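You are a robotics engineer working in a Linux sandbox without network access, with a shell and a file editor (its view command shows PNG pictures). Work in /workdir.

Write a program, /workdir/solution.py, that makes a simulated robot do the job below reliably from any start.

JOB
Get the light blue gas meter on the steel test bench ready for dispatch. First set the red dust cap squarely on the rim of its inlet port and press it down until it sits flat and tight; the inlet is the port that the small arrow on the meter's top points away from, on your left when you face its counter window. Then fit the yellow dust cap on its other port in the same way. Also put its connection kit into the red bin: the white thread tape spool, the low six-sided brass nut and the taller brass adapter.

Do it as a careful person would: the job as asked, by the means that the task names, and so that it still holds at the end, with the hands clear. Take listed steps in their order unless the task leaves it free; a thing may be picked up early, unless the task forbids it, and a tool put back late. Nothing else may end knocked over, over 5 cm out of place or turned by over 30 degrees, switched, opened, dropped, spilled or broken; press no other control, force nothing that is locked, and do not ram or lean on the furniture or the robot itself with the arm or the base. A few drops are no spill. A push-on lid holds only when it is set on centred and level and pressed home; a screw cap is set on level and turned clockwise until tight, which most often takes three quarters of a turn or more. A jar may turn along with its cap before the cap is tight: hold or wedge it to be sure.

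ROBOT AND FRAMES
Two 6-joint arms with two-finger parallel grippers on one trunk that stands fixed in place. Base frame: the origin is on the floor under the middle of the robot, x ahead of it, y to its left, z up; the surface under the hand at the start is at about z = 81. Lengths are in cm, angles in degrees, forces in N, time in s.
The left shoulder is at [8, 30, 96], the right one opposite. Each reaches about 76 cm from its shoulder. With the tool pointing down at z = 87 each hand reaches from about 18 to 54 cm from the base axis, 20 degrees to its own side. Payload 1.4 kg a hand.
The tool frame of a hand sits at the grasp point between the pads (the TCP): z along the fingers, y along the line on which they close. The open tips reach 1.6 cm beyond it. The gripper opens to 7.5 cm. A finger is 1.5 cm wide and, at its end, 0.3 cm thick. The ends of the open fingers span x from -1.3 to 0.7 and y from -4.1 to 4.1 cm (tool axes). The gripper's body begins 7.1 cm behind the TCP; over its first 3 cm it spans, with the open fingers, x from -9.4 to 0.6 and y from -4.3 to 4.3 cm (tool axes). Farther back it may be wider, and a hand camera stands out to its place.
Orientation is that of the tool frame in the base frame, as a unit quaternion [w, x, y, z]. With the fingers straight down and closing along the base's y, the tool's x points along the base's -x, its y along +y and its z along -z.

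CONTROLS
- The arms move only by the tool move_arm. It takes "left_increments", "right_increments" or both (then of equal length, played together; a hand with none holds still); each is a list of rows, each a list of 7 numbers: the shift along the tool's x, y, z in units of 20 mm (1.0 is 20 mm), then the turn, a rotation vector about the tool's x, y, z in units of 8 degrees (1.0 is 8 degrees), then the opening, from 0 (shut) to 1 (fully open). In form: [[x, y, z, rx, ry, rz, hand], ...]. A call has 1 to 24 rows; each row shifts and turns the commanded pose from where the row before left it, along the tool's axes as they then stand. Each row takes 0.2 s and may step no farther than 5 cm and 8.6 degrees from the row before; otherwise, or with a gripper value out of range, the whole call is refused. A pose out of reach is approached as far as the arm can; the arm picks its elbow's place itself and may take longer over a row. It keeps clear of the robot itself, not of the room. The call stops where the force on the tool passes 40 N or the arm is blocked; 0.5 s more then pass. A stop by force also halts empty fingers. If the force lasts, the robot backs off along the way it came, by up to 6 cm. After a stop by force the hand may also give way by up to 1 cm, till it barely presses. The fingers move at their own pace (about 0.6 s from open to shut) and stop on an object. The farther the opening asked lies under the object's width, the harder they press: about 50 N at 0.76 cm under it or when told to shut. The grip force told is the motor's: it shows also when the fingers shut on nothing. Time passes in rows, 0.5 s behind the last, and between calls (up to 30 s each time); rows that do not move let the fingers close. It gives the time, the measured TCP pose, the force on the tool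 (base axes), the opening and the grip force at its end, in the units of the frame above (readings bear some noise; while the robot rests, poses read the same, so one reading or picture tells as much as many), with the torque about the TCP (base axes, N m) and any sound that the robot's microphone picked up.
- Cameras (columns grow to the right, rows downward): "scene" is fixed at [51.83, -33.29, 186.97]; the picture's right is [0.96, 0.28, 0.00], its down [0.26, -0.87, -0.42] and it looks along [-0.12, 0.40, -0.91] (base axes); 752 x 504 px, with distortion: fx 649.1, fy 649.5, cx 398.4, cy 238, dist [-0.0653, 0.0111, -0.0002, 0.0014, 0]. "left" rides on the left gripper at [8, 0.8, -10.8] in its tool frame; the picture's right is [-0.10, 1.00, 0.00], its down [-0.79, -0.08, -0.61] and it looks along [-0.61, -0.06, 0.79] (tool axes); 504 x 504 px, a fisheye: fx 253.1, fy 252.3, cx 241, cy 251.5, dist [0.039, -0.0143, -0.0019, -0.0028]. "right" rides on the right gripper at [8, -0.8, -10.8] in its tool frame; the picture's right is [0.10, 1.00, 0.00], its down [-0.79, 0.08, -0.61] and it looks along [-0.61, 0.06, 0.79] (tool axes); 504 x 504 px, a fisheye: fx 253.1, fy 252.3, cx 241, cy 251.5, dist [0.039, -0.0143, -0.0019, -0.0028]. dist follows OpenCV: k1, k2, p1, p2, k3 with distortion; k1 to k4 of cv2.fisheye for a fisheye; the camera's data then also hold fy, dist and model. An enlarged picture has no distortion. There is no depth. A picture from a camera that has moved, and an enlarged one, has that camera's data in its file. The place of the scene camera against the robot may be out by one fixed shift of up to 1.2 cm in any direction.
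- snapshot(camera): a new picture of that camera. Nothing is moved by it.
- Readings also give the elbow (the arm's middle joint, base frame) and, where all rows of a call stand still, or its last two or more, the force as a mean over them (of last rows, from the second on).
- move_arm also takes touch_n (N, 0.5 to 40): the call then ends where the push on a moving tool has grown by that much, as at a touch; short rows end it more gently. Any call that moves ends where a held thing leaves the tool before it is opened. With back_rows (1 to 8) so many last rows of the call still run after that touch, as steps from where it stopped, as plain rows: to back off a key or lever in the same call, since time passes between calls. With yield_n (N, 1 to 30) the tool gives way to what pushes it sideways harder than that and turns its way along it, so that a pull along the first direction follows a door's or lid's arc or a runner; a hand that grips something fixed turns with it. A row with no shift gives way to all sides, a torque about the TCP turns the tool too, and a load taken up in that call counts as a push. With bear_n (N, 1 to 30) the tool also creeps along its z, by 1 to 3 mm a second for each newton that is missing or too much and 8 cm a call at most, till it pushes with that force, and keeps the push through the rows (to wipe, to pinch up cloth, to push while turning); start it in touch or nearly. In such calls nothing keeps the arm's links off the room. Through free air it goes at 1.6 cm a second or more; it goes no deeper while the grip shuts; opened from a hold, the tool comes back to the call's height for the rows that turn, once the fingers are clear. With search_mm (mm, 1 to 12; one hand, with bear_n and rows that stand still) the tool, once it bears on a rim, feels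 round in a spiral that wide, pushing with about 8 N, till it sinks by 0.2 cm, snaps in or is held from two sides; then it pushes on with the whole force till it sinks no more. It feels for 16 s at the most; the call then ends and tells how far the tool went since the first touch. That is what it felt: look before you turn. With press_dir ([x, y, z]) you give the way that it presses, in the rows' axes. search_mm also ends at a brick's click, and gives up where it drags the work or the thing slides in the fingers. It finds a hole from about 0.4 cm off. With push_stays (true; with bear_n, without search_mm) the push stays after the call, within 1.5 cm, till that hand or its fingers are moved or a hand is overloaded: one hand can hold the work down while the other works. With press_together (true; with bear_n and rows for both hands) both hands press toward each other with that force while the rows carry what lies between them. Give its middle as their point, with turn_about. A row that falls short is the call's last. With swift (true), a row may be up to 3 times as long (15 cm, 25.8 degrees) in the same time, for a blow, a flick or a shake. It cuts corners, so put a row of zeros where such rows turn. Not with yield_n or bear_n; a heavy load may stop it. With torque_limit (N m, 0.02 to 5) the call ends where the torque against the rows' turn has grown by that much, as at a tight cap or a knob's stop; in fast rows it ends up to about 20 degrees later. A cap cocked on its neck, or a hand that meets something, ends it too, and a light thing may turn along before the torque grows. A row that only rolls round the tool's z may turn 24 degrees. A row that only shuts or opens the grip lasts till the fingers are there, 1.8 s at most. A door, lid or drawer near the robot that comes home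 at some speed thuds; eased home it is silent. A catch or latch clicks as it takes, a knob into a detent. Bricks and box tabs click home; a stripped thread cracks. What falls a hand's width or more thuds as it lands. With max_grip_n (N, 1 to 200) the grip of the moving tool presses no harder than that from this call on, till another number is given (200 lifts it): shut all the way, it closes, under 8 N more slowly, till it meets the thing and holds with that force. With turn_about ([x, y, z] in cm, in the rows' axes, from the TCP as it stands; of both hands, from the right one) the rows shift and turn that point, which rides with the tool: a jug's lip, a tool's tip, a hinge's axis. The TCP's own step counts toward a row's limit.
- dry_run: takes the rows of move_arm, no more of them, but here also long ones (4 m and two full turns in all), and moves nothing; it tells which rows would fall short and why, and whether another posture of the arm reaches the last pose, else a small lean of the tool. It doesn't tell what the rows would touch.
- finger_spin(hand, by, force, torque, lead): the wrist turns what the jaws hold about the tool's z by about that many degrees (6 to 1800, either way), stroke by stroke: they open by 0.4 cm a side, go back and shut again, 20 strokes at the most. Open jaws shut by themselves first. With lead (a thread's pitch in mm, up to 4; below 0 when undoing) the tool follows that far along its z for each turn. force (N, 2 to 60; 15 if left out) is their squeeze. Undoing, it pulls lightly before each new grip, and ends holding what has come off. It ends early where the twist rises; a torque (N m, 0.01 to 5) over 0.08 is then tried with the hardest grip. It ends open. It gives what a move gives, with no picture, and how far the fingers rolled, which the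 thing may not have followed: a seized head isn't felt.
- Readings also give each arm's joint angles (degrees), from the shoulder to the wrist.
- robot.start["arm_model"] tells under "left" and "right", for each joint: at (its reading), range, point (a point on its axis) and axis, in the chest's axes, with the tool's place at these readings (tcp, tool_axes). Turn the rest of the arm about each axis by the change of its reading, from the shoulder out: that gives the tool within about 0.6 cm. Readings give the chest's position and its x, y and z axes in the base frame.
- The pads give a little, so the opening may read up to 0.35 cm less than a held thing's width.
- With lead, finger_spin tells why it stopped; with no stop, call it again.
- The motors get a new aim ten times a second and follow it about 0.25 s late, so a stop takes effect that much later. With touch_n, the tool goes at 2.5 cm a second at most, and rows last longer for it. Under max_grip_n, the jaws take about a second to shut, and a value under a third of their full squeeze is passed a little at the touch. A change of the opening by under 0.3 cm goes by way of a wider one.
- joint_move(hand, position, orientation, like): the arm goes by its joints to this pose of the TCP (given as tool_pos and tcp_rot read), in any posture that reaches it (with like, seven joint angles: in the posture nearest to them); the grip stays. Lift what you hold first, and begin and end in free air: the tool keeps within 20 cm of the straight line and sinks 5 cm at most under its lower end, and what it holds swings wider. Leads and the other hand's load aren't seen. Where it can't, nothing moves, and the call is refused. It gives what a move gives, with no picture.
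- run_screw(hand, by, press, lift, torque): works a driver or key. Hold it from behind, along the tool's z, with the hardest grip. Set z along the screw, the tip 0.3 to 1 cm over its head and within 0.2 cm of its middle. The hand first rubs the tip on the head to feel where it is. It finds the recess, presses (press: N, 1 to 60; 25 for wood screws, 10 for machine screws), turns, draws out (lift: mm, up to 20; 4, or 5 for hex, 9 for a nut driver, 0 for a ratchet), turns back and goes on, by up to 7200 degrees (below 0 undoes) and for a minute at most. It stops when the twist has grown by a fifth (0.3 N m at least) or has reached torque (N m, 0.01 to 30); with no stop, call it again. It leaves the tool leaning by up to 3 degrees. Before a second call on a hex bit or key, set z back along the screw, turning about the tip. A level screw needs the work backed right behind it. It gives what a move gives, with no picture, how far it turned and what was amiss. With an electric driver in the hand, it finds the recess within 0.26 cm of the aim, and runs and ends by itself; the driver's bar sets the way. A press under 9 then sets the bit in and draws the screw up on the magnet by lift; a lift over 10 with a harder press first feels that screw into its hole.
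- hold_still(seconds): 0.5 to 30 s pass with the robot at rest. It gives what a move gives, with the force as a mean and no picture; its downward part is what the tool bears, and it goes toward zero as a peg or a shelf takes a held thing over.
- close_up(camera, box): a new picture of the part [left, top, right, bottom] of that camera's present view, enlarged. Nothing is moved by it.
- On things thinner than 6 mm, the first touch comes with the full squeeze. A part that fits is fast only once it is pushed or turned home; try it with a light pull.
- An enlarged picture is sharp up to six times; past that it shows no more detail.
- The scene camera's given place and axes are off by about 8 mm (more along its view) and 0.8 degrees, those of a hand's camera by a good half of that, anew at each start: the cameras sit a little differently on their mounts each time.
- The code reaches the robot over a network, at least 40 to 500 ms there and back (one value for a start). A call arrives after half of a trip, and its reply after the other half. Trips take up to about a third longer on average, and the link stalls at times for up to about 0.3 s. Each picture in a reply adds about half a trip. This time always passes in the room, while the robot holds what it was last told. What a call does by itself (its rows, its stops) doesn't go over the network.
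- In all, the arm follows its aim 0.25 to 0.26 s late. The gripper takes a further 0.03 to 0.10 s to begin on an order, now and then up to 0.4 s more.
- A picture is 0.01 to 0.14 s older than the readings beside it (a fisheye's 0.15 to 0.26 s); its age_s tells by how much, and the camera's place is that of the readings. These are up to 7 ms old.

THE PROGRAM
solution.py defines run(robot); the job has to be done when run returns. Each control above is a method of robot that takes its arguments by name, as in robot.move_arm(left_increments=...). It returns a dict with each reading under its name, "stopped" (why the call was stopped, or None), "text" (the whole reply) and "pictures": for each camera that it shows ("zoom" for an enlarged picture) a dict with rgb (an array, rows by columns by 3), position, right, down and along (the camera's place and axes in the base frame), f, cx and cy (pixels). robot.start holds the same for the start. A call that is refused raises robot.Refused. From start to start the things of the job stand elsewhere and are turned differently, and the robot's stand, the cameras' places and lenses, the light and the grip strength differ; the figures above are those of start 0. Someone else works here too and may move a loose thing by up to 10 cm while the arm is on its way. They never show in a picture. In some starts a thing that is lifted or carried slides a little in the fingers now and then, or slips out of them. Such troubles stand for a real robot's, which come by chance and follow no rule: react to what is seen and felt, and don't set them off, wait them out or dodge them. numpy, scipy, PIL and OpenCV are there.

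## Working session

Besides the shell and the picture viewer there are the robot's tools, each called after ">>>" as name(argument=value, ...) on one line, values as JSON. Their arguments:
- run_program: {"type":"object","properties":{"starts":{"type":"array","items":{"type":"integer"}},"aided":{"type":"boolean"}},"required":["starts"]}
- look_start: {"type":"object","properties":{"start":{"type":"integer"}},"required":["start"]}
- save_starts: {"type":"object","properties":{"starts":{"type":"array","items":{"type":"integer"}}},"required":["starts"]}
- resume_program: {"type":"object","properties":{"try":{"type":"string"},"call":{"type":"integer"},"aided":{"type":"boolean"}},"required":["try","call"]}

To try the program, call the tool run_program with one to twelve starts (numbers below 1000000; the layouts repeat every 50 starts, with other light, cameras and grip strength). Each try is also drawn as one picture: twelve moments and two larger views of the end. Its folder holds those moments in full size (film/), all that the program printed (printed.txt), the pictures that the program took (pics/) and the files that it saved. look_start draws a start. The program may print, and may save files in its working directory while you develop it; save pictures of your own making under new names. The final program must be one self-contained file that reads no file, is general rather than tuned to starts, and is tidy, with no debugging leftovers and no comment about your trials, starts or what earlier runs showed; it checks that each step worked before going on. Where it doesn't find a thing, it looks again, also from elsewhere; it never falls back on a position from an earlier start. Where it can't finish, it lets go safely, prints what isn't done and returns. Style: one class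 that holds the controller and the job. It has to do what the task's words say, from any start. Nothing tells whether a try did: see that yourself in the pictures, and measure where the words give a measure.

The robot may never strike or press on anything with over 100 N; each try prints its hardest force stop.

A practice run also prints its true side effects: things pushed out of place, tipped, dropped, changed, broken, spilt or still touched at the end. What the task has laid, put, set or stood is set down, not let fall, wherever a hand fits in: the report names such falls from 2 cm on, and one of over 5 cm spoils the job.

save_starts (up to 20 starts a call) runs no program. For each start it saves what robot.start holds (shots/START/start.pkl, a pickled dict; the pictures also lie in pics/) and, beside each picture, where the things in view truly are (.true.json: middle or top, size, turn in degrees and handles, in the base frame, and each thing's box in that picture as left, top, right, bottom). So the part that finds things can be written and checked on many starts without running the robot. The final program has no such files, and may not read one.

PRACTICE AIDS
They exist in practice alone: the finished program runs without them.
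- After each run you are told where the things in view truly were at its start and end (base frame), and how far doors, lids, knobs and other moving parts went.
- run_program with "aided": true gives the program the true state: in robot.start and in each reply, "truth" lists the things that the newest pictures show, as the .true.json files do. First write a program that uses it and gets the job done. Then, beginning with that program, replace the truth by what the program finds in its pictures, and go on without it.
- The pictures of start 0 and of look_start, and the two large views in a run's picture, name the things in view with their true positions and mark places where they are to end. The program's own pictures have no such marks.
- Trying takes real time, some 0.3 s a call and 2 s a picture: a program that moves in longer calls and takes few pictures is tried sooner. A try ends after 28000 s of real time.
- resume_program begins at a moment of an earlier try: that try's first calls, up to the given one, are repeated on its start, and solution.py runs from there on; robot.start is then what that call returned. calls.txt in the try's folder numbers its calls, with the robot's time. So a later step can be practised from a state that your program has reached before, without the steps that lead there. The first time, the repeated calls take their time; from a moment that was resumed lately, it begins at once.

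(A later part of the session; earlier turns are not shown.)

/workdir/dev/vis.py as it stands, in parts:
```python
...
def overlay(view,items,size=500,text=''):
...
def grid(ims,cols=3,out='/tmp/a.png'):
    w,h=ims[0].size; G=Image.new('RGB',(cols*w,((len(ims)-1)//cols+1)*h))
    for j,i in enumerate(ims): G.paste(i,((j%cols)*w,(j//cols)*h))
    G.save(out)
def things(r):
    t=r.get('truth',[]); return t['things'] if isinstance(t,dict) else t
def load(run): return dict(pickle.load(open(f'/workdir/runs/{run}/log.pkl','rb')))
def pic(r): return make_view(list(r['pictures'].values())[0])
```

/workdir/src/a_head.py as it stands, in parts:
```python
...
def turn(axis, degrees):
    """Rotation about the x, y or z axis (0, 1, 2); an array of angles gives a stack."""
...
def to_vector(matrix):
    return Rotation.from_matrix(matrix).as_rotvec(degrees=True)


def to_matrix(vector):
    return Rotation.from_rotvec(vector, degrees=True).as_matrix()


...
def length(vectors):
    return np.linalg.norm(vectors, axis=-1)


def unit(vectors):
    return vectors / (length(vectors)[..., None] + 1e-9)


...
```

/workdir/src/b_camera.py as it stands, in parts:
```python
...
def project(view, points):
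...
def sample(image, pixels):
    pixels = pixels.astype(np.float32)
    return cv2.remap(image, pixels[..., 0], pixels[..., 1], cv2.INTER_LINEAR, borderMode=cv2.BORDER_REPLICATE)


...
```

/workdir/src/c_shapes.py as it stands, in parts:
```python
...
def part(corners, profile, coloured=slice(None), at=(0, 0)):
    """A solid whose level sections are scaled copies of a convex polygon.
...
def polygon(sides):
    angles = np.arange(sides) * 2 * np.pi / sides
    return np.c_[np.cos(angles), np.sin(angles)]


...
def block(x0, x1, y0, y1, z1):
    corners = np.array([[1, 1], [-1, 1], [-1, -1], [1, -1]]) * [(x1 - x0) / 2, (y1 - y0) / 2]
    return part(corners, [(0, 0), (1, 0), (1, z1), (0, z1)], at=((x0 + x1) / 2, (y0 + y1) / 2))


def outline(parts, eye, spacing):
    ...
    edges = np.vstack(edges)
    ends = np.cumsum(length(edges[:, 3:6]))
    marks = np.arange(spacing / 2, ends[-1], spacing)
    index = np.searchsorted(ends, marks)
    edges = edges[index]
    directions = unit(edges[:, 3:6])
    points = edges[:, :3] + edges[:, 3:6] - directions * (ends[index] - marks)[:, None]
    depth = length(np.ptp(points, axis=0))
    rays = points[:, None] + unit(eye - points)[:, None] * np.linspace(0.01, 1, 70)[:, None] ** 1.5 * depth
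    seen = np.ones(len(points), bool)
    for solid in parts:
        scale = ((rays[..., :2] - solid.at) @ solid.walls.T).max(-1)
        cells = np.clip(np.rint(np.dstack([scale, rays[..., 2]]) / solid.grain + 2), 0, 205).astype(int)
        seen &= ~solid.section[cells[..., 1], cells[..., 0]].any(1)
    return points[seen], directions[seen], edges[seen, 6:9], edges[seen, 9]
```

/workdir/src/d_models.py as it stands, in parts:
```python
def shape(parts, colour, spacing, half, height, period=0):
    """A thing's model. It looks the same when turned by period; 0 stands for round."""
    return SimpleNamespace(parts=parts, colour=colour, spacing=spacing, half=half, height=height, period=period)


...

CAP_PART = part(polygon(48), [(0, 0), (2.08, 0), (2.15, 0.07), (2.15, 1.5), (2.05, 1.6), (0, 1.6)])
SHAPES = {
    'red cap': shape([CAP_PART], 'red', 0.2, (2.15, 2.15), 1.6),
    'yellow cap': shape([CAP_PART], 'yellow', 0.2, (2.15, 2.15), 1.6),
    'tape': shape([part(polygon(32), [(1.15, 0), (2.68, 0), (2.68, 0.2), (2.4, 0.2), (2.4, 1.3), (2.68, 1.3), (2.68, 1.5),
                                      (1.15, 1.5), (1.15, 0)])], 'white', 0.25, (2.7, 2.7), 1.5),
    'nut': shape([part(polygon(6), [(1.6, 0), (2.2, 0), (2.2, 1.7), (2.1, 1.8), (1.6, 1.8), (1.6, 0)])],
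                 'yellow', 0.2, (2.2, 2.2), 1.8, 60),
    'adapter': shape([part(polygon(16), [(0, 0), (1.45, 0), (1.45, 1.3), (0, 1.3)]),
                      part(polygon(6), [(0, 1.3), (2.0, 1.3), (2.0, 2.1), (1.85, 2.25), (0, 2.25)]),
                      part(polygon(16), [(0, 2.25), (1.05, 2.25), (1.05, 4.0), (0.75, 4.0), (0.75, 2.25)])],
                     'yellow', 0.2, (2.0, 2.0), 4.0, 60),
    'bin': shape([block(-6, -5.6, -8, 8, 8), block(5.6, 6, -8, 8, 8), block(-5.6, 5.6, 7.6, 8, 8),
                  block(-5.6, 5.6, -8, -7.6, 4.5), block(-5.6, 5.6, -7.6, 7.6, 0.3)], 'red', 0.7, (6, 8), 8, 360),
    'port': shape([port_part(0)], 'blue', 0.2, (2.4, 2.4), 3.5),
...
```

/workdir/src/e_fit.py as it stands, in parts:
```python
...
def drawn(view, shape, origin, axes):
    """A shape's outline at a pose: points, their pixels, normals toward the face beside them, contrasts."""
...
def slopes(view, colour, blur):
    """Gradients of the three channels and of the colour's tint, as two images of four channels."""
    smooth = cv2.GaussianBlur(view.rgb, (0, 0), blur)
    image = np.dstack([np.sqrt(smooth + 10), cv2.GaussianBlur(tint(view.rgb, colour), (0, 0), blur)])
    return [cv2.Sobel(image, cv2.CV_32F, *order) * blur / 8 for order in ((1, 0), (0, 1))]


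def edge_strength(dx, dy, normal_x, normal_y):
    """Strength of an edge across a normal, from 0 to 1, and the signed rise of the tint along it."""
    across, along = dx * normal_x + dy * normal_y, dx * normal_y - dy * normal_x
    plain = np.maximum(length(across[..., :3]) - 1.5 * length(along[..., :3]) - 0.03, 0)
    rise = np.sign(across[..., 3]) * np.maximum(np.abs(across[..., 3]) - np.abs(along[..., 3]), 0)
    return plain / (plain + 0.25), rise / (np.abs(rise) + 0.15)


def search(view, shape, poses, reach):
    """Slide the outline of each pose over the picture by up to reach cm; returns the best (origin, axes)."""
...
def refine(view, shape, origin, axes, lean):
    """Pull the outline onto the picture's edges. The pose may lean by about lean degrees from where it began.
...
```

View /tmp/a.png

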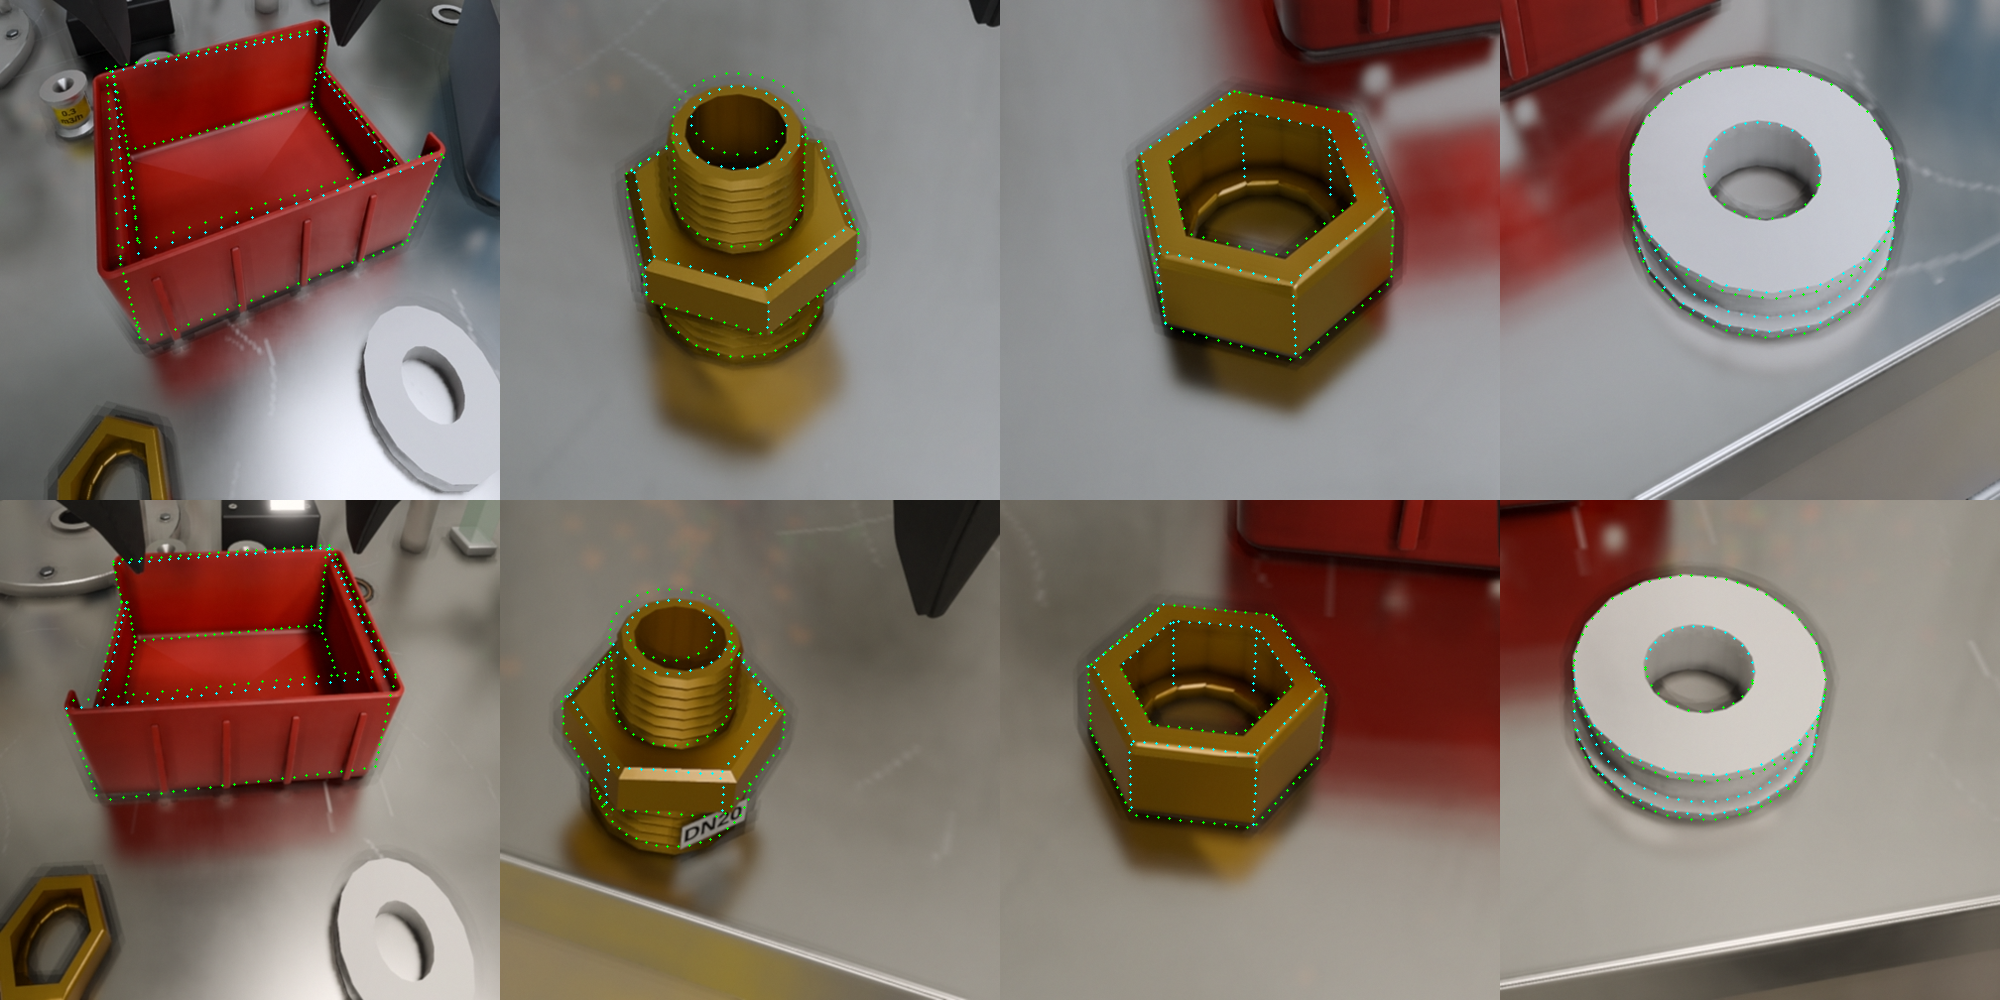

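```bash
cd /workdir; cat >> dev/vis.py <<'E'
def sharp_score(v,sh,o,a,blur):
    key=('s',blur)
    if getattr(v,'key',None)!=key: v.sl=slopes(v,sh.colour,blur); v.key=key
    _,px,n,c=drawn(v,sh,o,a)
    pl,ri=edge_strength(sample(v.sl[0],px[:,None]),sample(v.sl[1],px[:,None]),n[:,:1,None],n[:,1:,None])
    return float(np.mean(pl[:,0]+c*ri[:,0]))
def tune(make,x0,cases,steps=(0.2,0.1,0.05,0.025),fixed=()):
    """cases: [view, origin, axes]"""
    x=np.array(x0,float)
    for st in steps:
        for rep in range(2):
            sh=make(x)
            for c in cases: f=refine(c[0],sh,c[1],c[2],4); c[1],c[2]=f.origin,f.axes
            def sc(x):
                sh=make(x); return np.mean([sharp_score(c[0],sh,c[1],c[2],round(max(1,0.6*st*c[0].focal[0]/length(c[1]-c[0].eye)),1)) for c in cases])
            best=sc(x)
            for i in range(len(x)):
                if i in fixed: continue
                for d in (st,-st):
                    while True:
                        y=x.copy(); y[i]+=d; s=sc(y)
                        if s>best+1e-4: x,best=y,s
                        else: break
        print(st,x,round(best,3),flush=True)
    return x
E
cat > /tmp/t2.py <<'E'
import sys,time; sys.path.insert(0,'/workdir/dev')
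from vis import *
def adapter(x):
    r0,z0,z1,c,r1,r2,cz=x
    return shape([part(polygon(16), [(0, 0), (r0, 0), (r0, z0), (0, z0)]),part(polygon(6), [(0, z0), (2.0, z0), (2.0, z1-cz), (2-c, z1), (0, z1)]),part(polygon(16), [(0, z1), (r1, z1), (r1, 4.0), (r2, 4.0), (r2, z1)])],'yellow', 0.1, (2.0, 2.0), 4.0, 60)
def bin_(x):
    a,b,c,w,l,h=x
    return shape([block(-a, -a+w, -c, b, h), block(a-w, a, -c, b, h), block(-a+w, a-w, b-w, b, h),block(-a+w, a-w, -c, -c+w, l), block(-a+w, a-w, -c+w, b-w, 0.3)], 'red', 0.7, (6, 8), 8, 360)
ims=[]
for tag,make,x0,fx in (('brass adapter',adapter,[1.45,1.5,2.5,0.2,1.08,0.8,0.15],()),('flat-cell bin',bin_,[6,8,8,0.4,4.5,8],(0,))):
    cases=[]
    for run in ('010_start17','010_start6'):
        L=load(run)
        for tg in (tag,'sbin'):
            if tg=='sbin' and 'bin' not in tag: continue
            v=pic(L[tg]); t=[t for t in things(L[tag]) if t['name']==tag][0]; sh=make(x0)
            o=np.array([*t['centre'][:2],81.])
            yaws=[t['yaw']+d for d in ((0,180) if 'bin' in tag else range(20,41,5))]
            cases.append([v,*search(v,sh,[(v.eye+(o-v.eye)*s,turn(2,y)) for s in (0.97,1,1.03) for y in yaws],4)])
    x=tune(make,x0,cases,(0.4,0.2,0.1) if 'bin' in tag else (0.1,0.05,0.025),fx)
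    for v,o,a in cases: print(o,to_vector(a)); ims.append(overlay(v,[(make(x),o,a)],500))
grid(ims,3)
E
python /tmp/t2.py
```

```text
0.1 [1.55 1.6  2.5  0.2  1.08 0.8  0.15] 0.851
0.05 [1.5  1.6  2.5  0.2  1.03 0.8  0.15] 0.818
0.025 [1.48 1.58 2.48 0.2  1.03 0.8  0.15] 0.753
[52.64 41.6  81.45] [   2.54   -1.34 -161.39]
[47.45 49.35 81.28] [  4.7    0.56 -12.73]<string>:142: RuntimeWarning: divide by zero encountered in divide
<string>:142: RuntimeWarning: invalid value encountered in divide
<string>:194: RuntimeWarning: invalid value encountered in cast
Traceback (most recent call last):
  File "/tmp/t2.py", line 20, in <module>
    x=tune(make,x0,cases,(0.4,0.2,0.1) if 'bin' in tag else (0.1,0.05,0.025),fx)
  File "/workdir/dev/vis.py", line 43, in tune
    y=x.copy(); y[i]+=d; s=sc(y)
                           ~~^^^
  File "/workdir/dev/vis.py", line 37, in sc
    sh=make(x); return np.mean([sharp_score(c[0],sh,c[1],c[2],round(max(1,0.6*st*c[0].focal[0]/length(c[1]-c[0].eye)),1)) for c in cases])
                                ~~~~~~~~~~~^^^^^^^^^^^^^^^^^^^^^^^^^^^^^^^^^^^^^^^^^^^^^^^^^^^^^^^^^^^^^^^^^^^^^^^^^^^^^^
  File "/workdir/dev/vis.py", line 26, in sharp_score
    _,px,n,c=drawn(v,sh,o,a)
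             ~~~~~^^^^^^^^^^
  File "<string>", line 232, in drawn
  File "<string>", line 195, in outline
IndexError: index -9223372036854775808 is out of bounds for axis 1 with size 206
```

View /tmp/a.png

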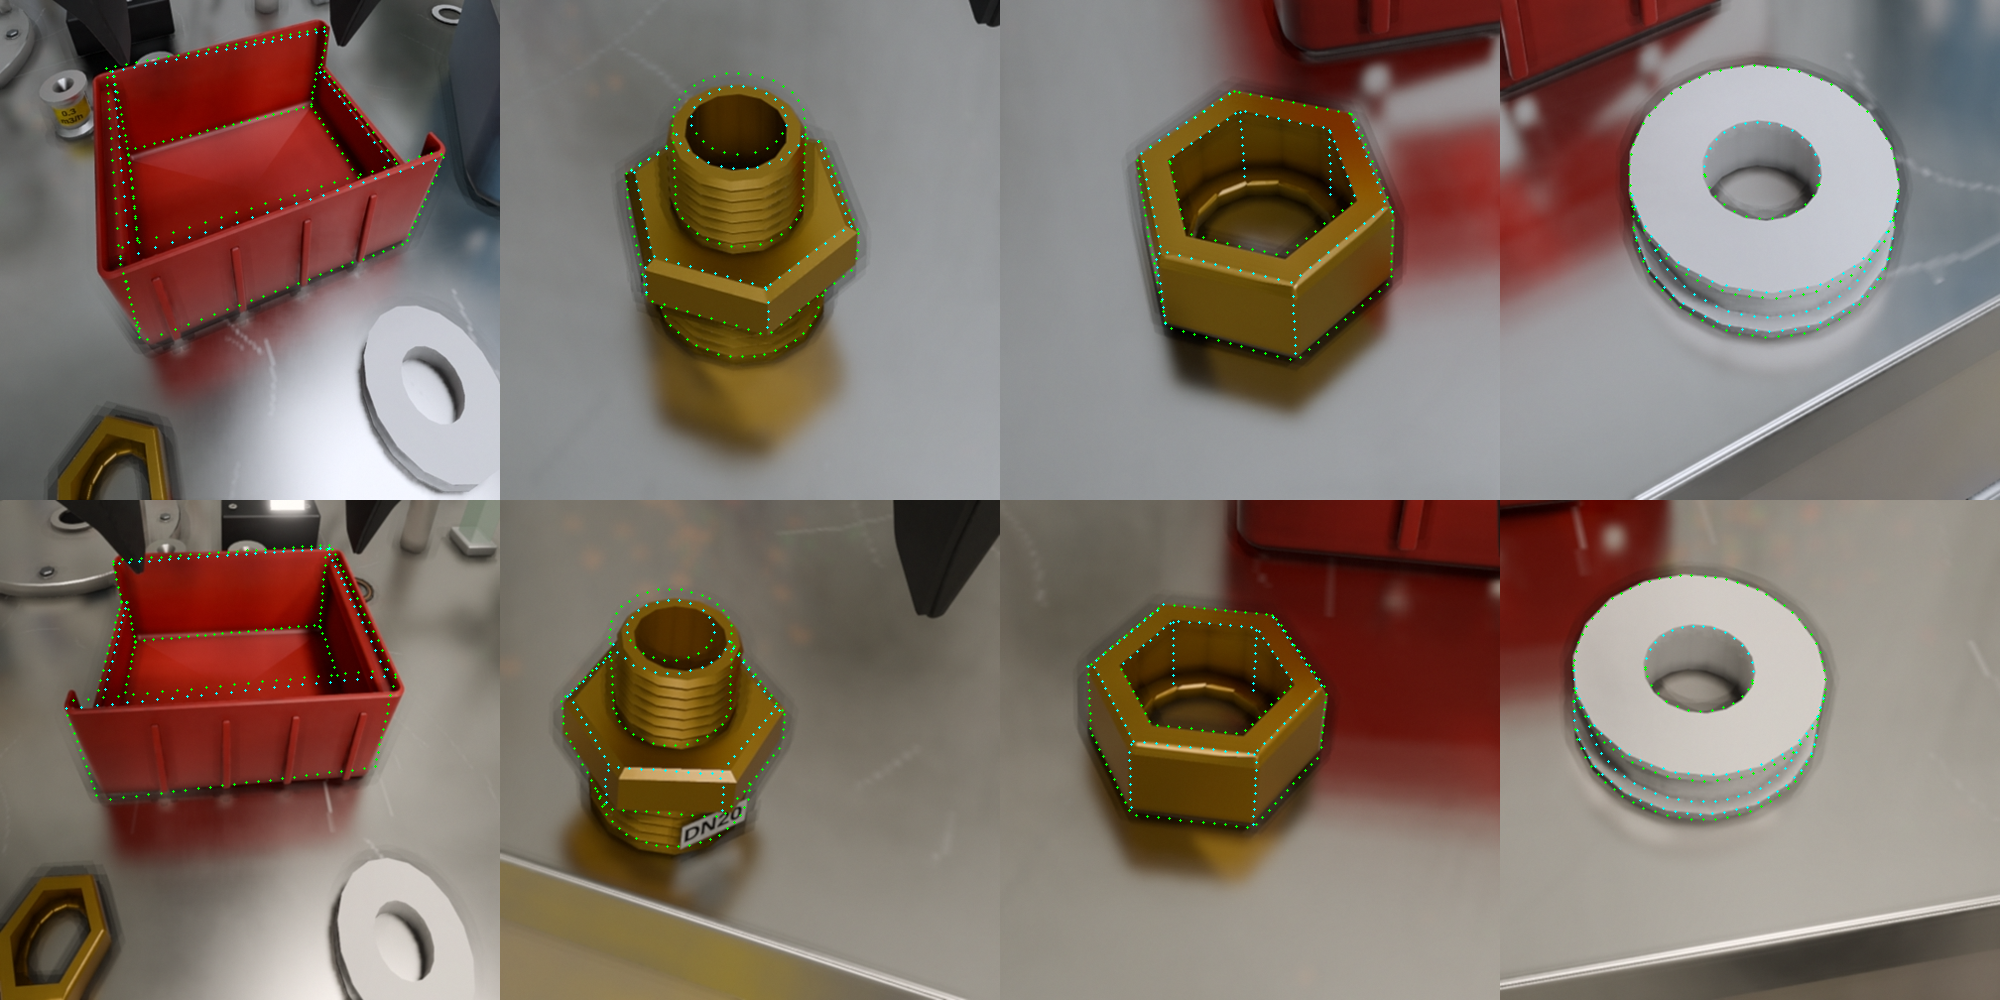

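```bash
cd /workdir; sed -i 's/np.linspace(0.01, 1, 70)\[:, None\] \*\* 1.5 \* depth/np.linspace(0.02, 1, 100)[:, None] ** 1.3 * depth/' src/c_shapes.py; sed -i "s/\[6,8,8,0.4,4.5,8\],(0,)/[6,8,8,0.35,4.0,8],(0,3)/; s/for s in (0.97,1,1.03)/for s in (0.94,0.97,1,1.03)/" /tmp/t2.py; python /tmp/t2.py
```

```text
0.1 [1.55 1.6  2.5  0.2  0.98 0.8  0.15] 0.864
0.05 [1.5  1.6  2.5  0.2  1.03 0.8  0.15] 0.819
0.025 [1.48 1.58 2.48 0.2  1.03 0.8  0.15] 0.753
[52.64 41.6  81.45] [   2.54   -1.34 -161.39]
[47.45 49.35 81.28] [  4.69   0.56 -12.74]
0.4 [6.   8.   8.   0.35 4.8  8.  ] 0.877
0.2 [6.   8.   8.   0.35 5.   7.8 ] 0.805
0.1 [6.   8.   8.   0.35 5.   7.8 ] 0.704
[61.53 19.27 81.7 ] [-1.14 -2.28  3.59]
[59.65 19.86 79.38] [-4.05 -4.01  0.95]
[65.46 30.98 81.76] [ -8.07  -4.92 178.78]
[63.35 31.27 81.2 ] [-1.5   3.55  1.8 ]
```

View /tmp/a.png

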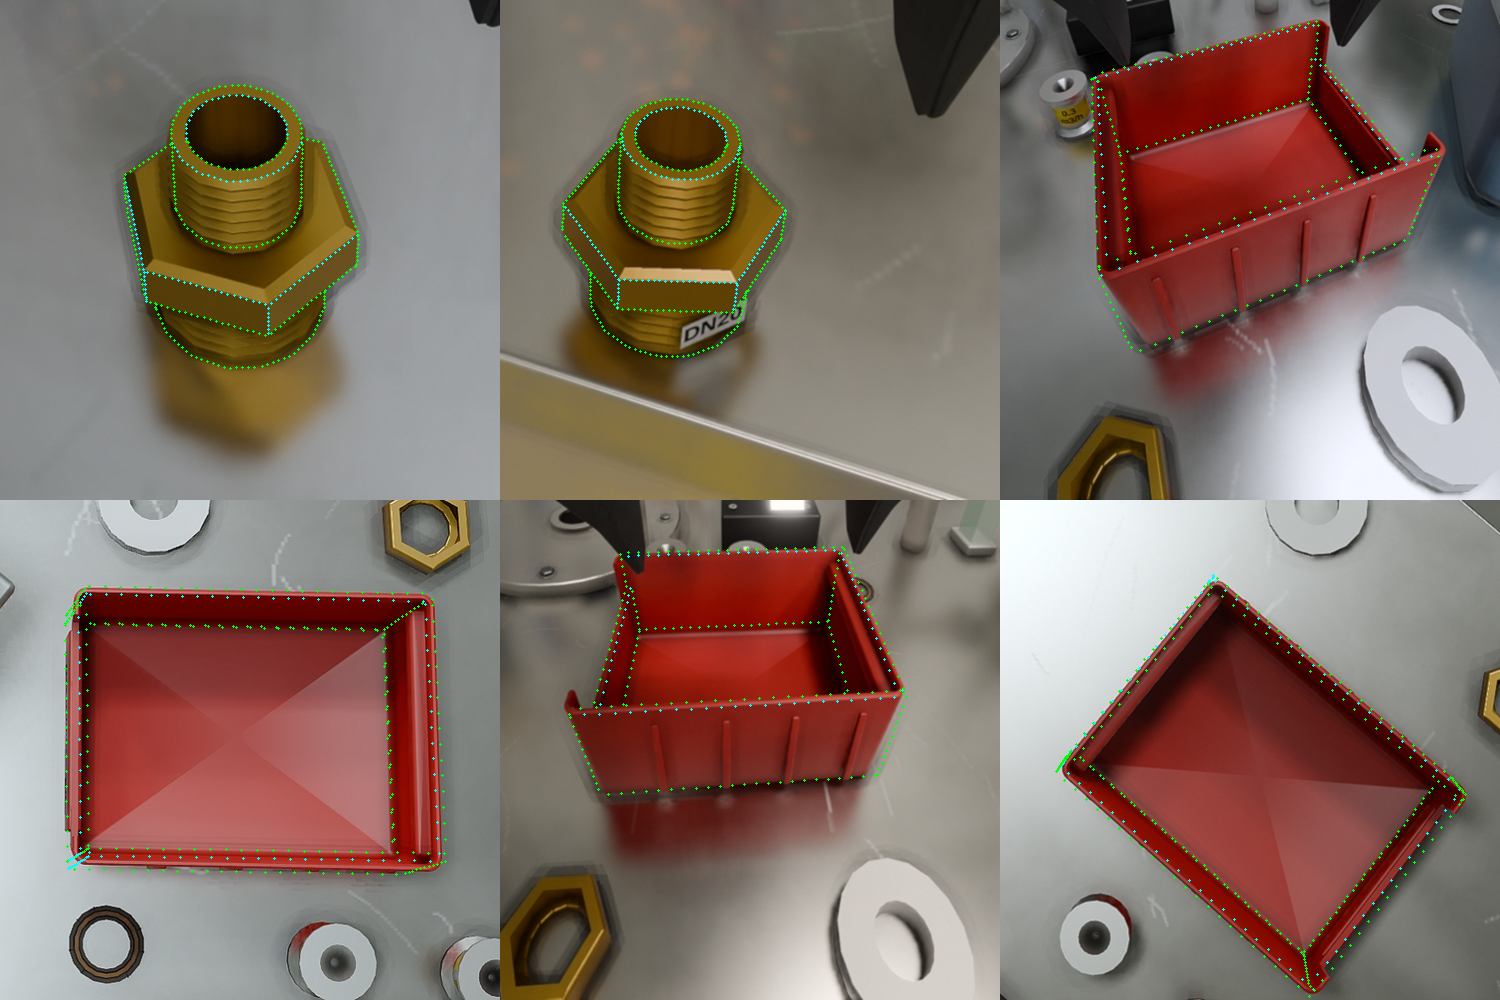

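```bash
cd /workdir; cat > /tmp/t3.py <<'E'
import sys,time; sys.path.insert(0,'/workdir/dev')
from vis import *
def port(x):
    r0,z0,r1,z1,r2,z2,r3,z3,r4=x
    return shape([part(polygon(16), [(0, 0), (r0, 0), (r0, z0), (r1, z1), (r2, z1), (r2, z2), (r3,z2+0.001),(r3, z3),(r4, z3), (r4, 2.0)], coloured=slice(5))],'blue',0.12,(2,2),3.5)
def cap(x):
    b,t,h=x
    return shape([part(polygon(48), [(0, 0), (2.15-b, 0),(2.15-0.3*b,0.3*b), (2.15, b), (2.15, h-t),(2.15-0.3*t,h-0.3*t), (2.15-t, h), (0, h)])],'red',0.12,(2,2),1.6)
ims=[]
L3=load('003_start0'); L8=load('008_start0'); L2=load('002_start0')
m=[t for t in things(L3['p0']) if t['name']=='gas meter'][0]; print(m)
x0=[2.4,0.4,2.05,0.8,1.55,1.6,1.55,3.5,1.15]
cases=[]
for r in (L3['p0'],L3['p1'],L3['p2'],L3['p3'],L2['r2z'],L3['s5']):
    v=pic(r); o=np.array([45.3,-7.4,105.5])
    cases.append([v,*search(v,port(x0),[(v.eye+(o-v.eye)*s,turn(2,m['yaw'])) for s in (0.94,0.97,1,1.03,1.06)],2)])
x=tune(port,x0,cases[:5],(0.1,0.05,0.025),(6,))
for v,o,a in cases[:5:2]: ims.append(overlay(v,[(port(x),o,a)],500))
for v,o,a in cases[:5]: print(o,to_vector(a@turn(2,-m['yaw'])))
cases=[];x0=[0.08,0.12,1.6]
for r in (L3['pre'],L3['lifted'],L3['p0'],L8['over'],L8['free'],L8['after']):
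    v=pic(r); c=min([t for t in things(r) if t['name']=='dust cap'],key=lambda t:length(np.array(t['centre'])-v.eye)); o=np.array(c['centre'])-[0,0,0.8]; print(c['centre'],c['tilt'])
    cases.append([v,*search(v,cap(x0),[(v.eye+(o-v.eye)*s,np.eye(3)) for s in (0.94,0.97,1,1.03,1.06)],2)])
x=tune(cap,x0,cases,(0.05,0.025))
for v,o,a in cases[:4]: ims.append(overlay(v,[(cap(x),o,a)],500))
for v,o,a in cases: print(o+a@[0,0,0.8],to_vector(a))
grid(ims[:4]+ims[5:],3)
E
python /tmp/t3.py
```

```text
{'name': 'gas meter', 'centre': [52.0, -7.0, 95.0], 'size': [21.4, 18.6, 28.0], 'yaw': 16.0, 'tilt': 0, 'foot_top_z': [81.0, 109.0]}
0.1 [2.3  0.5  1.95 0.9  1.75 1.7  1.55 3.5  1.25] 0.469
0.05 [2.3  0.45 1.9  0.9  1.75 1.75 1.55 3.5  1.2 ] 0.424
0.025 [2.3  0.45 1.9  0.9  1.75 1.75 1.55 3.5  1.2 ] 0.411
[ 45.42  -7.15 106.38] [ 1.16 -0.88 -0.02]
[ 45.35  -7.11 106.34] [ 1.88 -0.72  0.01]
[ 45.94  -6.81 106.12] [ 0.02 -2.25 -0.01]
[ 46.32  -6.62 105.88] [ 1.96 -0.25 -0.  ]
[ 46.53  -6.43 105.9 ] [-2.5   1.36  0.  ]
[46.0, -32.0, 81.8] 0
[44.3, -28.7, 90.3] 3
[44.6, -8.2, 112.0] 2
[45.3, -7.4, 108.6] 0
[45.3, -7.4, 108.6] 0
[45.3, -7.4, 108.6] 0
0.05 [0.03 0.17 1.6 ] 0.816
0.025 [0.03 0.17 1.6 ] 0.753
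[ 45.9  -31.99  82.37] [ 0.24 -2.42 -0.01]
[ 44.69 -29.02  91.22] [ 1.58 -0.68  0.01]
[ 44.32  -8.2  112.91] [0.59 1.03 0.  ]
[ 45.09  -7.46 109.56] [ 1.49  0.22 -0.  ]
[ 45.89  -7.3  109.47] [ 1.44 -0.07  0.  ]
[ 45.18  -7.44 109.53] [ 1.35  0.16 -0.  ]
```

View /tmp/a.png

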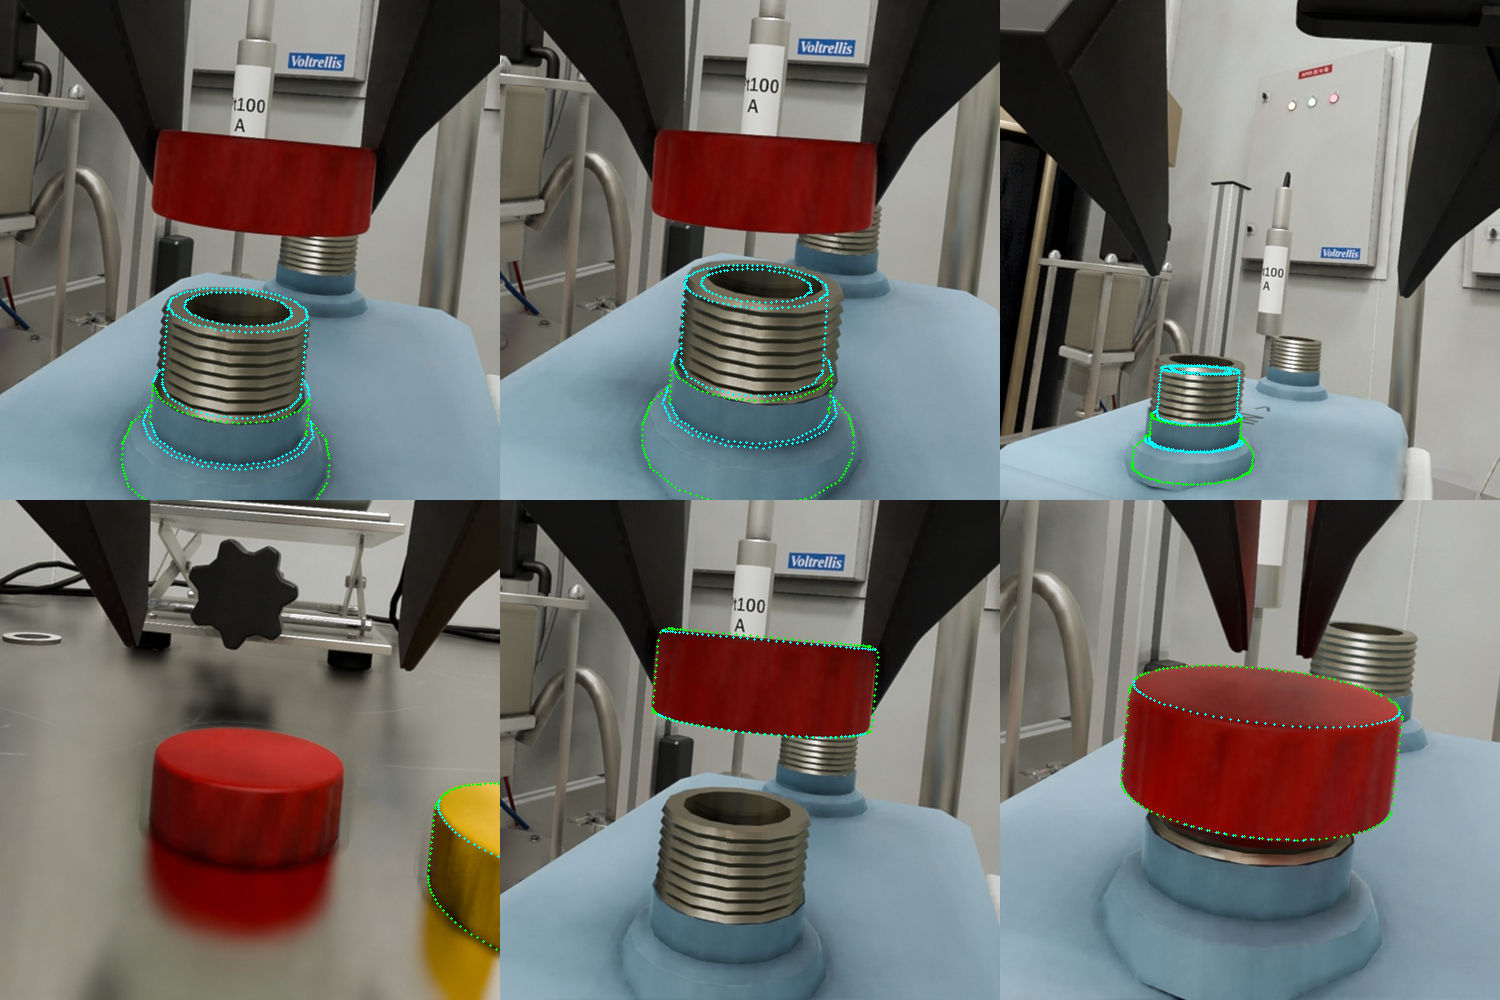

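```bash
cd /workdir; python - <<'E'
import re
s=open('src/d_models.py').read()
s=s.replace("[(0, 0), (2.08, 0), (2.15, 0.07), (2.15, 1.5), (2.05, 1.6), (0, 1.6)]","[(0, 0), (2.15, 0), (2.15, 1.43), (2.1, 1.55), (1.98, 1.6), (0, 1.6)]")
s=s.replace("(1.45, 0), (1.45, 1.3), (0, 1.3)","(1.48, 0), (1.48, 1.58), (0, 1.58)").replace("[(0, 1.3), (2.0, 1.3), (2.0, 2.1), (1.85, 2.25), (0, 2.25)]","[(0, 1.58), (2.0, 1.58), (2.0, 2.33), (1.8, 2.48), (0, 2.48)]").replace("[(0, 2.25), (1.05, 2.25), (1.05, 4.0), (0.75, 4.0), (0.75, 2.25)]","[(0, 2.48), (1.03, 2.48), (1.03, 4.0), (0.8, 4.0), (0.8, 2.48)]")
s=s.replace("""block(-5.6, 5.6, 7.6, 8, 8),
                  block(-5.6, 5.6, -8, -7.6, 4.5), block(-5.6, 5.6, -7.6, 7.6, 0.3)]""","""block(-5.6, 5.6, 6.6, 7.9, 8),
                  block(-5.6, 5.6, -8, -7.5, 5), block(-5.6, 5.6, -7.5, 6.6, 0.3)]""")
open('src/d_models.py','w').write(s)
E
cat > /tmp/t4.py <<'E'
import sys,time; sys.path.insert(0,'/workdir/dev')
from vis import *
L3=load('003_start0'); L8=load('008_start0'); L2=load('002_start0')
def side(v,o,a,R=2.8,z0=-3.2,z1=1.2,k=130):
    up=a[:,2]; d=unit(o-v.eye); r=unit(np.cross(d,up))
    X,Z=np.meshgrid(np.arange(-R,R,1/k),np.arange(z1,z0,-1/k))
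    im=Image.fromarray(np.clip(sample(v.rgb,project(v,o+X[...,None]*r+Z[...,None]*up)),0,255).astype(np.uint8)); D=ImageDraw.Draw(im)
    for x in np.arange(-2.5,2.6,0.5):
        for z in np.arange(-3,1.1,0.5): u,w=(x+R)*k,(z1-z)*k; D.ellipse([u-1.5,w-1.5,u+1.5,w+1.5],fill=(255,255,0) if x%1==0 and z%1==0 else (255,0,255))
    print('elev',np.degrees(np.arcsin(-d@up)),'range',length(o-v.eye))
    return im
ims=[]
for r in (L8['free'],L8['f20']):
    v=pic(r); sh=SHAPES['red cap']; o=np.array([45.3,-7.4,108.7])
    f=refine(v,sh,*search(v,sh,[(v.eye+(o-v.eye)*s,np.eye(3)) for s in (0.97,1,1.03)],2),4); print(f.origin,f.support,[t['centre'] for t in things(r) if t['name']=='dust cap'])
    ims.append(side(v,f.origin+f.axes[:,2]*1.2,f.axes))
for r in (L3['p0'],L3['p3']):
    ims.append(side(pic(r),np.array([45.15,-7.45,109.95]),to_matrix([1.4,0,0])))
grid(ims,2)
E
python /tmp/t4.py
```

```text
[ 45.11  -7.51 108.69] 0.7611211194824223 [[45.3, -7.4, 108.6], [46.0, -32.0, 81.8]]
elev 3.2527261411293873 range 12.164433757489602
[ 44.71  -7.47 107.79] 0.49430629850977054 [[45.3, -7.4, 108.6], [46.0, -32.0, 81.8]]
elev 10.863904279918025 range 12.188564908368544
elev 16.731204914801012 range 13.977056199357568
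elev 11.366491484401644 range 12.444982924857708
```

View /tmp/a.png

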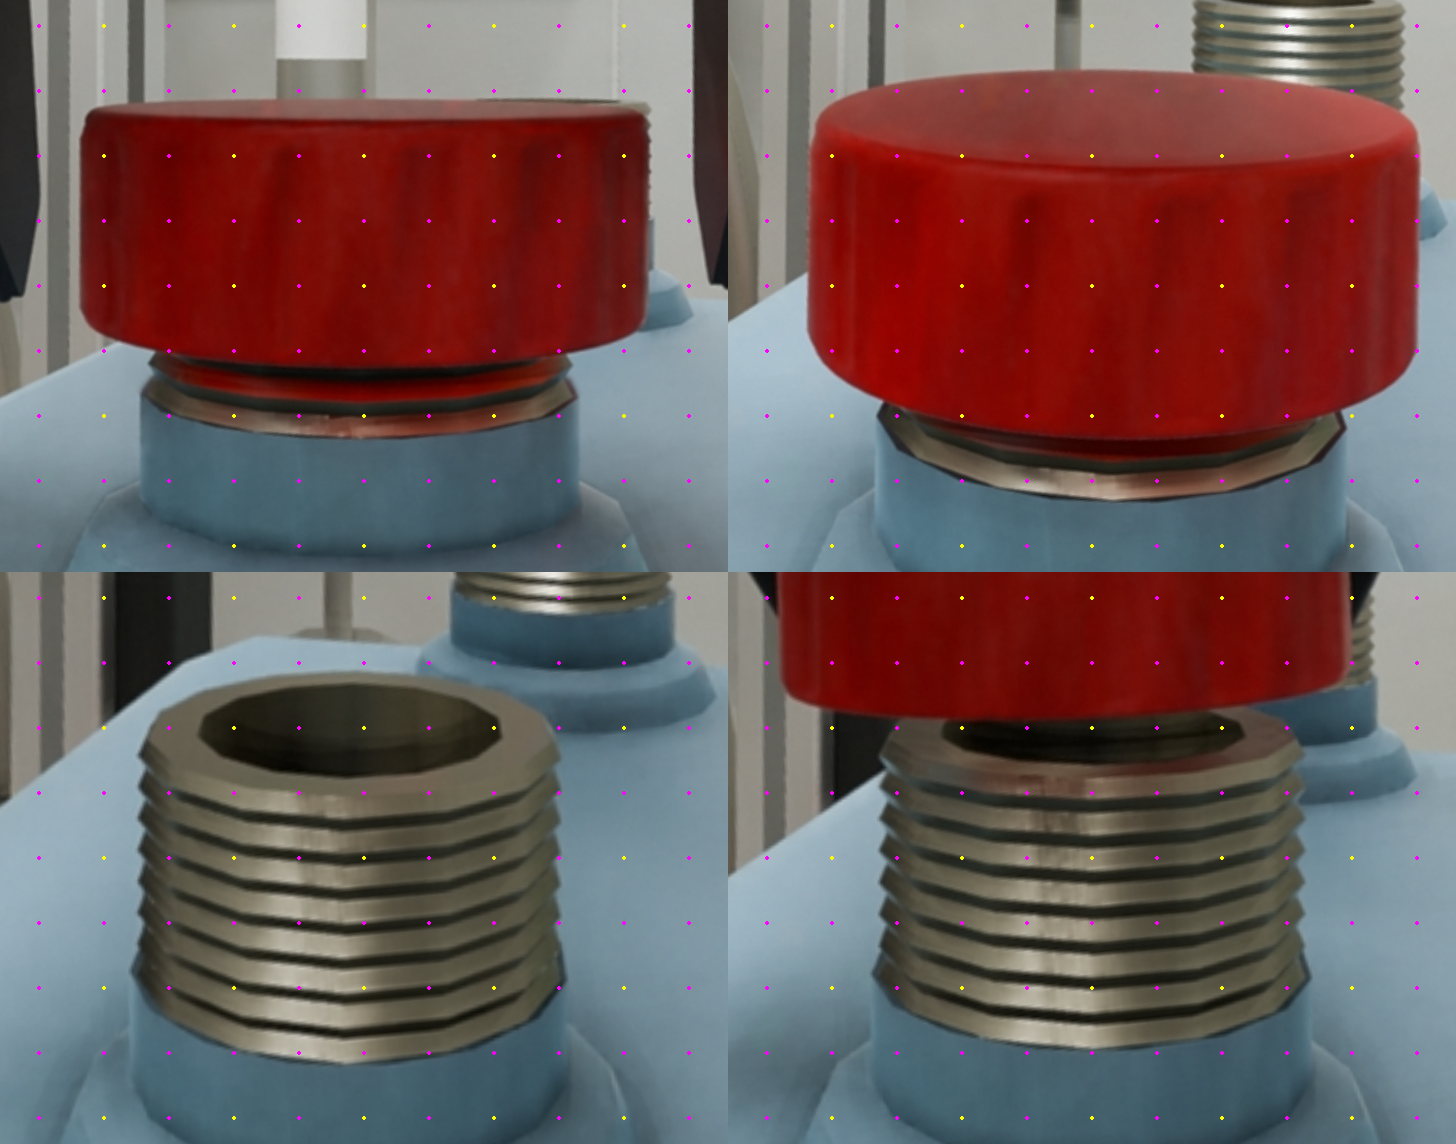

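```bash
cd /workdir; cat > /tmp/t5.py <<'E'
import sys,time; sys.path.insert(0,'/workdir/dev')
from vis import *
L3=load('003_start0'); L2=load('002_start0')
def plan(v,o,R,k,yaw=0):
    X,Y=np.meshgrid(np.arange(-R,R,1/k),np.arange(R,-R,-1/k))
    return Image.fromarray(np.clip(sample(v.rgb,project(v,o+np.dstack([X,Y,0*X])@turn(2,yaw).T)),0,255).astype(np.uint8))
grid([plan(pic(L3['p0']),np.array([45.15,-7.45,109.9]),2.5,120,16),plan(pic(L3['side2']),np.array([45.3,-7.4,109]),4,75,16),plan(pic(L2['z']),np.array([51.5,-5.5,105.5]),15,20,16)],3)
E
python /tmp/t5.py
```

```text
(no output)
```

View /tmp/a.png

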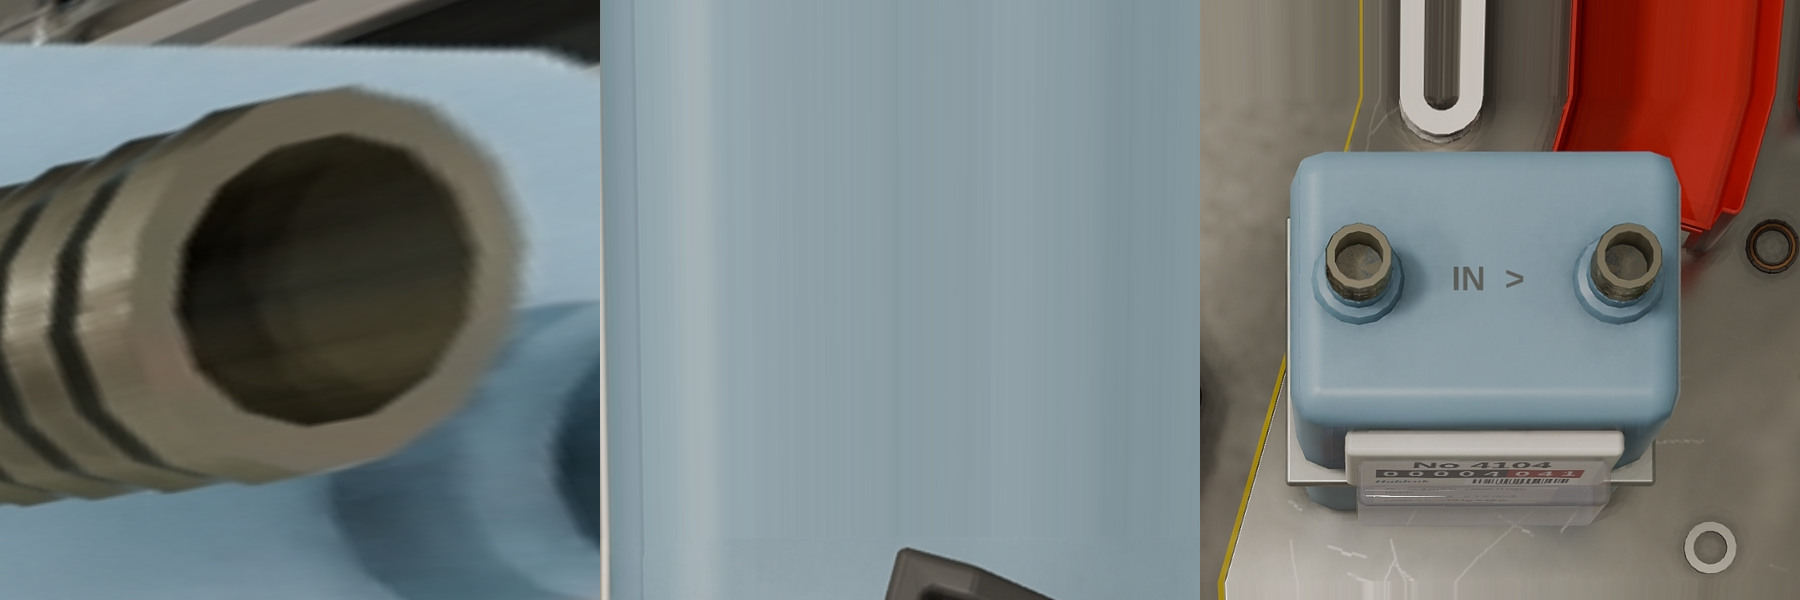

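```bash
cd /workdir; cat > /tmp/t3.py <<'E'
import sys,time; sys.path.insert(0,'/workdir/dev')
from vis import *
def port(x,n=14):
    r0,z0,r1,z1,r2,z2,rr,rc,zc,pitch,low,r4=x
    prof=[(0, 0), (r0, 0), (r0, z0), (r1, z1), (r2, z1), (r2, z2)]
    for k in range(6,-1,-1): prof+=[(rr,zc-k*pitch-low),(rc,zc-k*pitch)]
    prof+=[(rr,3.5),(r4,3.5),(r4,2.0)]
    return shape([part(polygon(n), prof, coloured=slice(5))],'blue',0.15,(2,2),3.5)
ims=[]
L3=load('003_start0'); L8=load('008_start0'); L2=load('002_start0')
x0=[2.3,0.45,1.95,0.9,1.7,1.6,1.52,1.63,3.33,0.25,0.08,1.2]
for n in (12,14,16):
    cases=[]
    for r in (L3['p0'],L3['p1'],L3['p2'],L3['p3']):
        v=pic(r); o=np.array([45.15,-7.45,106.45])
        cases.append([v,*search(v,port(x0,n),[(v.eye+(o-v.eye)*s,to_matrix([1.4,0,0])@turn(2,16)) for s in (0.98,1,1.02)],0.3)])
    x=tune(lambda x:port(x,n),x0,cases,(0.04,0.02,0.01),(4,9))
    for v,o,a in cases[::3]: ims.append(overlay(v,[(port(x,n),o,a)],900).crop((200,450,700,900)))
    for v,o,a in cases: print(o,to_vector(a@turn(2,-16)))
grid(ims[::2]+ims[1::2],3)
E
python /tmp/t3.py
```

```text
0.04 [2.3  0.49 1.95 0.9  1.7  1.6  1.48 1.67 3.33 0.25 0.08 1.24] 0.527
0.02 [2.3  0.51 1.95 0.9  1.7  1.62 1.46 1.67 3.33 0.25 0.08 1.24] 0.539
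0.01 [2.3  0.51 1.95 0.91 1.7  1.62 1.46 1.67 3.33 0.25 0.08 1.25] 0.537
[ 45.61  -7.05 106.3 ] [ 0.67  0.11 -0.  ]
[ 45.34  -7.07 106.38] [ 2.35 -0.29 -0.  ]
[ 45.39  -7.09 106.4 ] [2.06 0.06 0.  ]
[ 45.4   -7.19 106.44] [ 1.95  0.05 -0.  ]
0.04 [2.26 0.37 1.91 0.98 1.7  1.68 1.52 1.67 3.33 0.25 0.08 1.2 ] 0.547
0.02 [2.3  0.35 1.93 0.98 1.7  1.68 1.54 1.69 3.33 0.25 0.06 1.2 ] 0.557
0.01 [2.3  0.34 1.93 0.95 1.7  1.68 1.55 1.7  3.32 0.25 0.06 1.22] 0.558
[ 45.59  -7.   106.33] [ 2.01 -1.16 -0.01]
[ 45.55  -7.02 106.28] [ 2.11 -1.19 -0.02]
[ 45.55  -7.07 106.33] [ 2.01 -1.16 -0.02]
[ 45.59  -7.16 106.36] [ 1.99 -1.18 -0.02]
0.04 [2.3  0.41 1.91 0.9  1.7  1.6  1.44 1.67 3.33 0.25 0.08 1.24] 0.579
0.02 [2.3  0.31 1.91 0.88 1.7  1.62 1.46 1.67 3.33 0.25 0.1  1.24] 0.596
0.01 [2.3  0.31 1.9  0.88 1.7  1.62 1.46 1.67 3.33 0.25 0.1  1.24] 0.604
[ 45.58  -7.   106.36] [ 1.62 -0.44 -0.  ]
[ 45.56  -6.99 106.26] [1.44 0.33 0.  ]
[ 45.49  -7.09 106.38] [ 1.61 -0.18 -0.  ]
[ 45.46  -7.2  106.44] [ 1.77 -0.33 -0.01]
```

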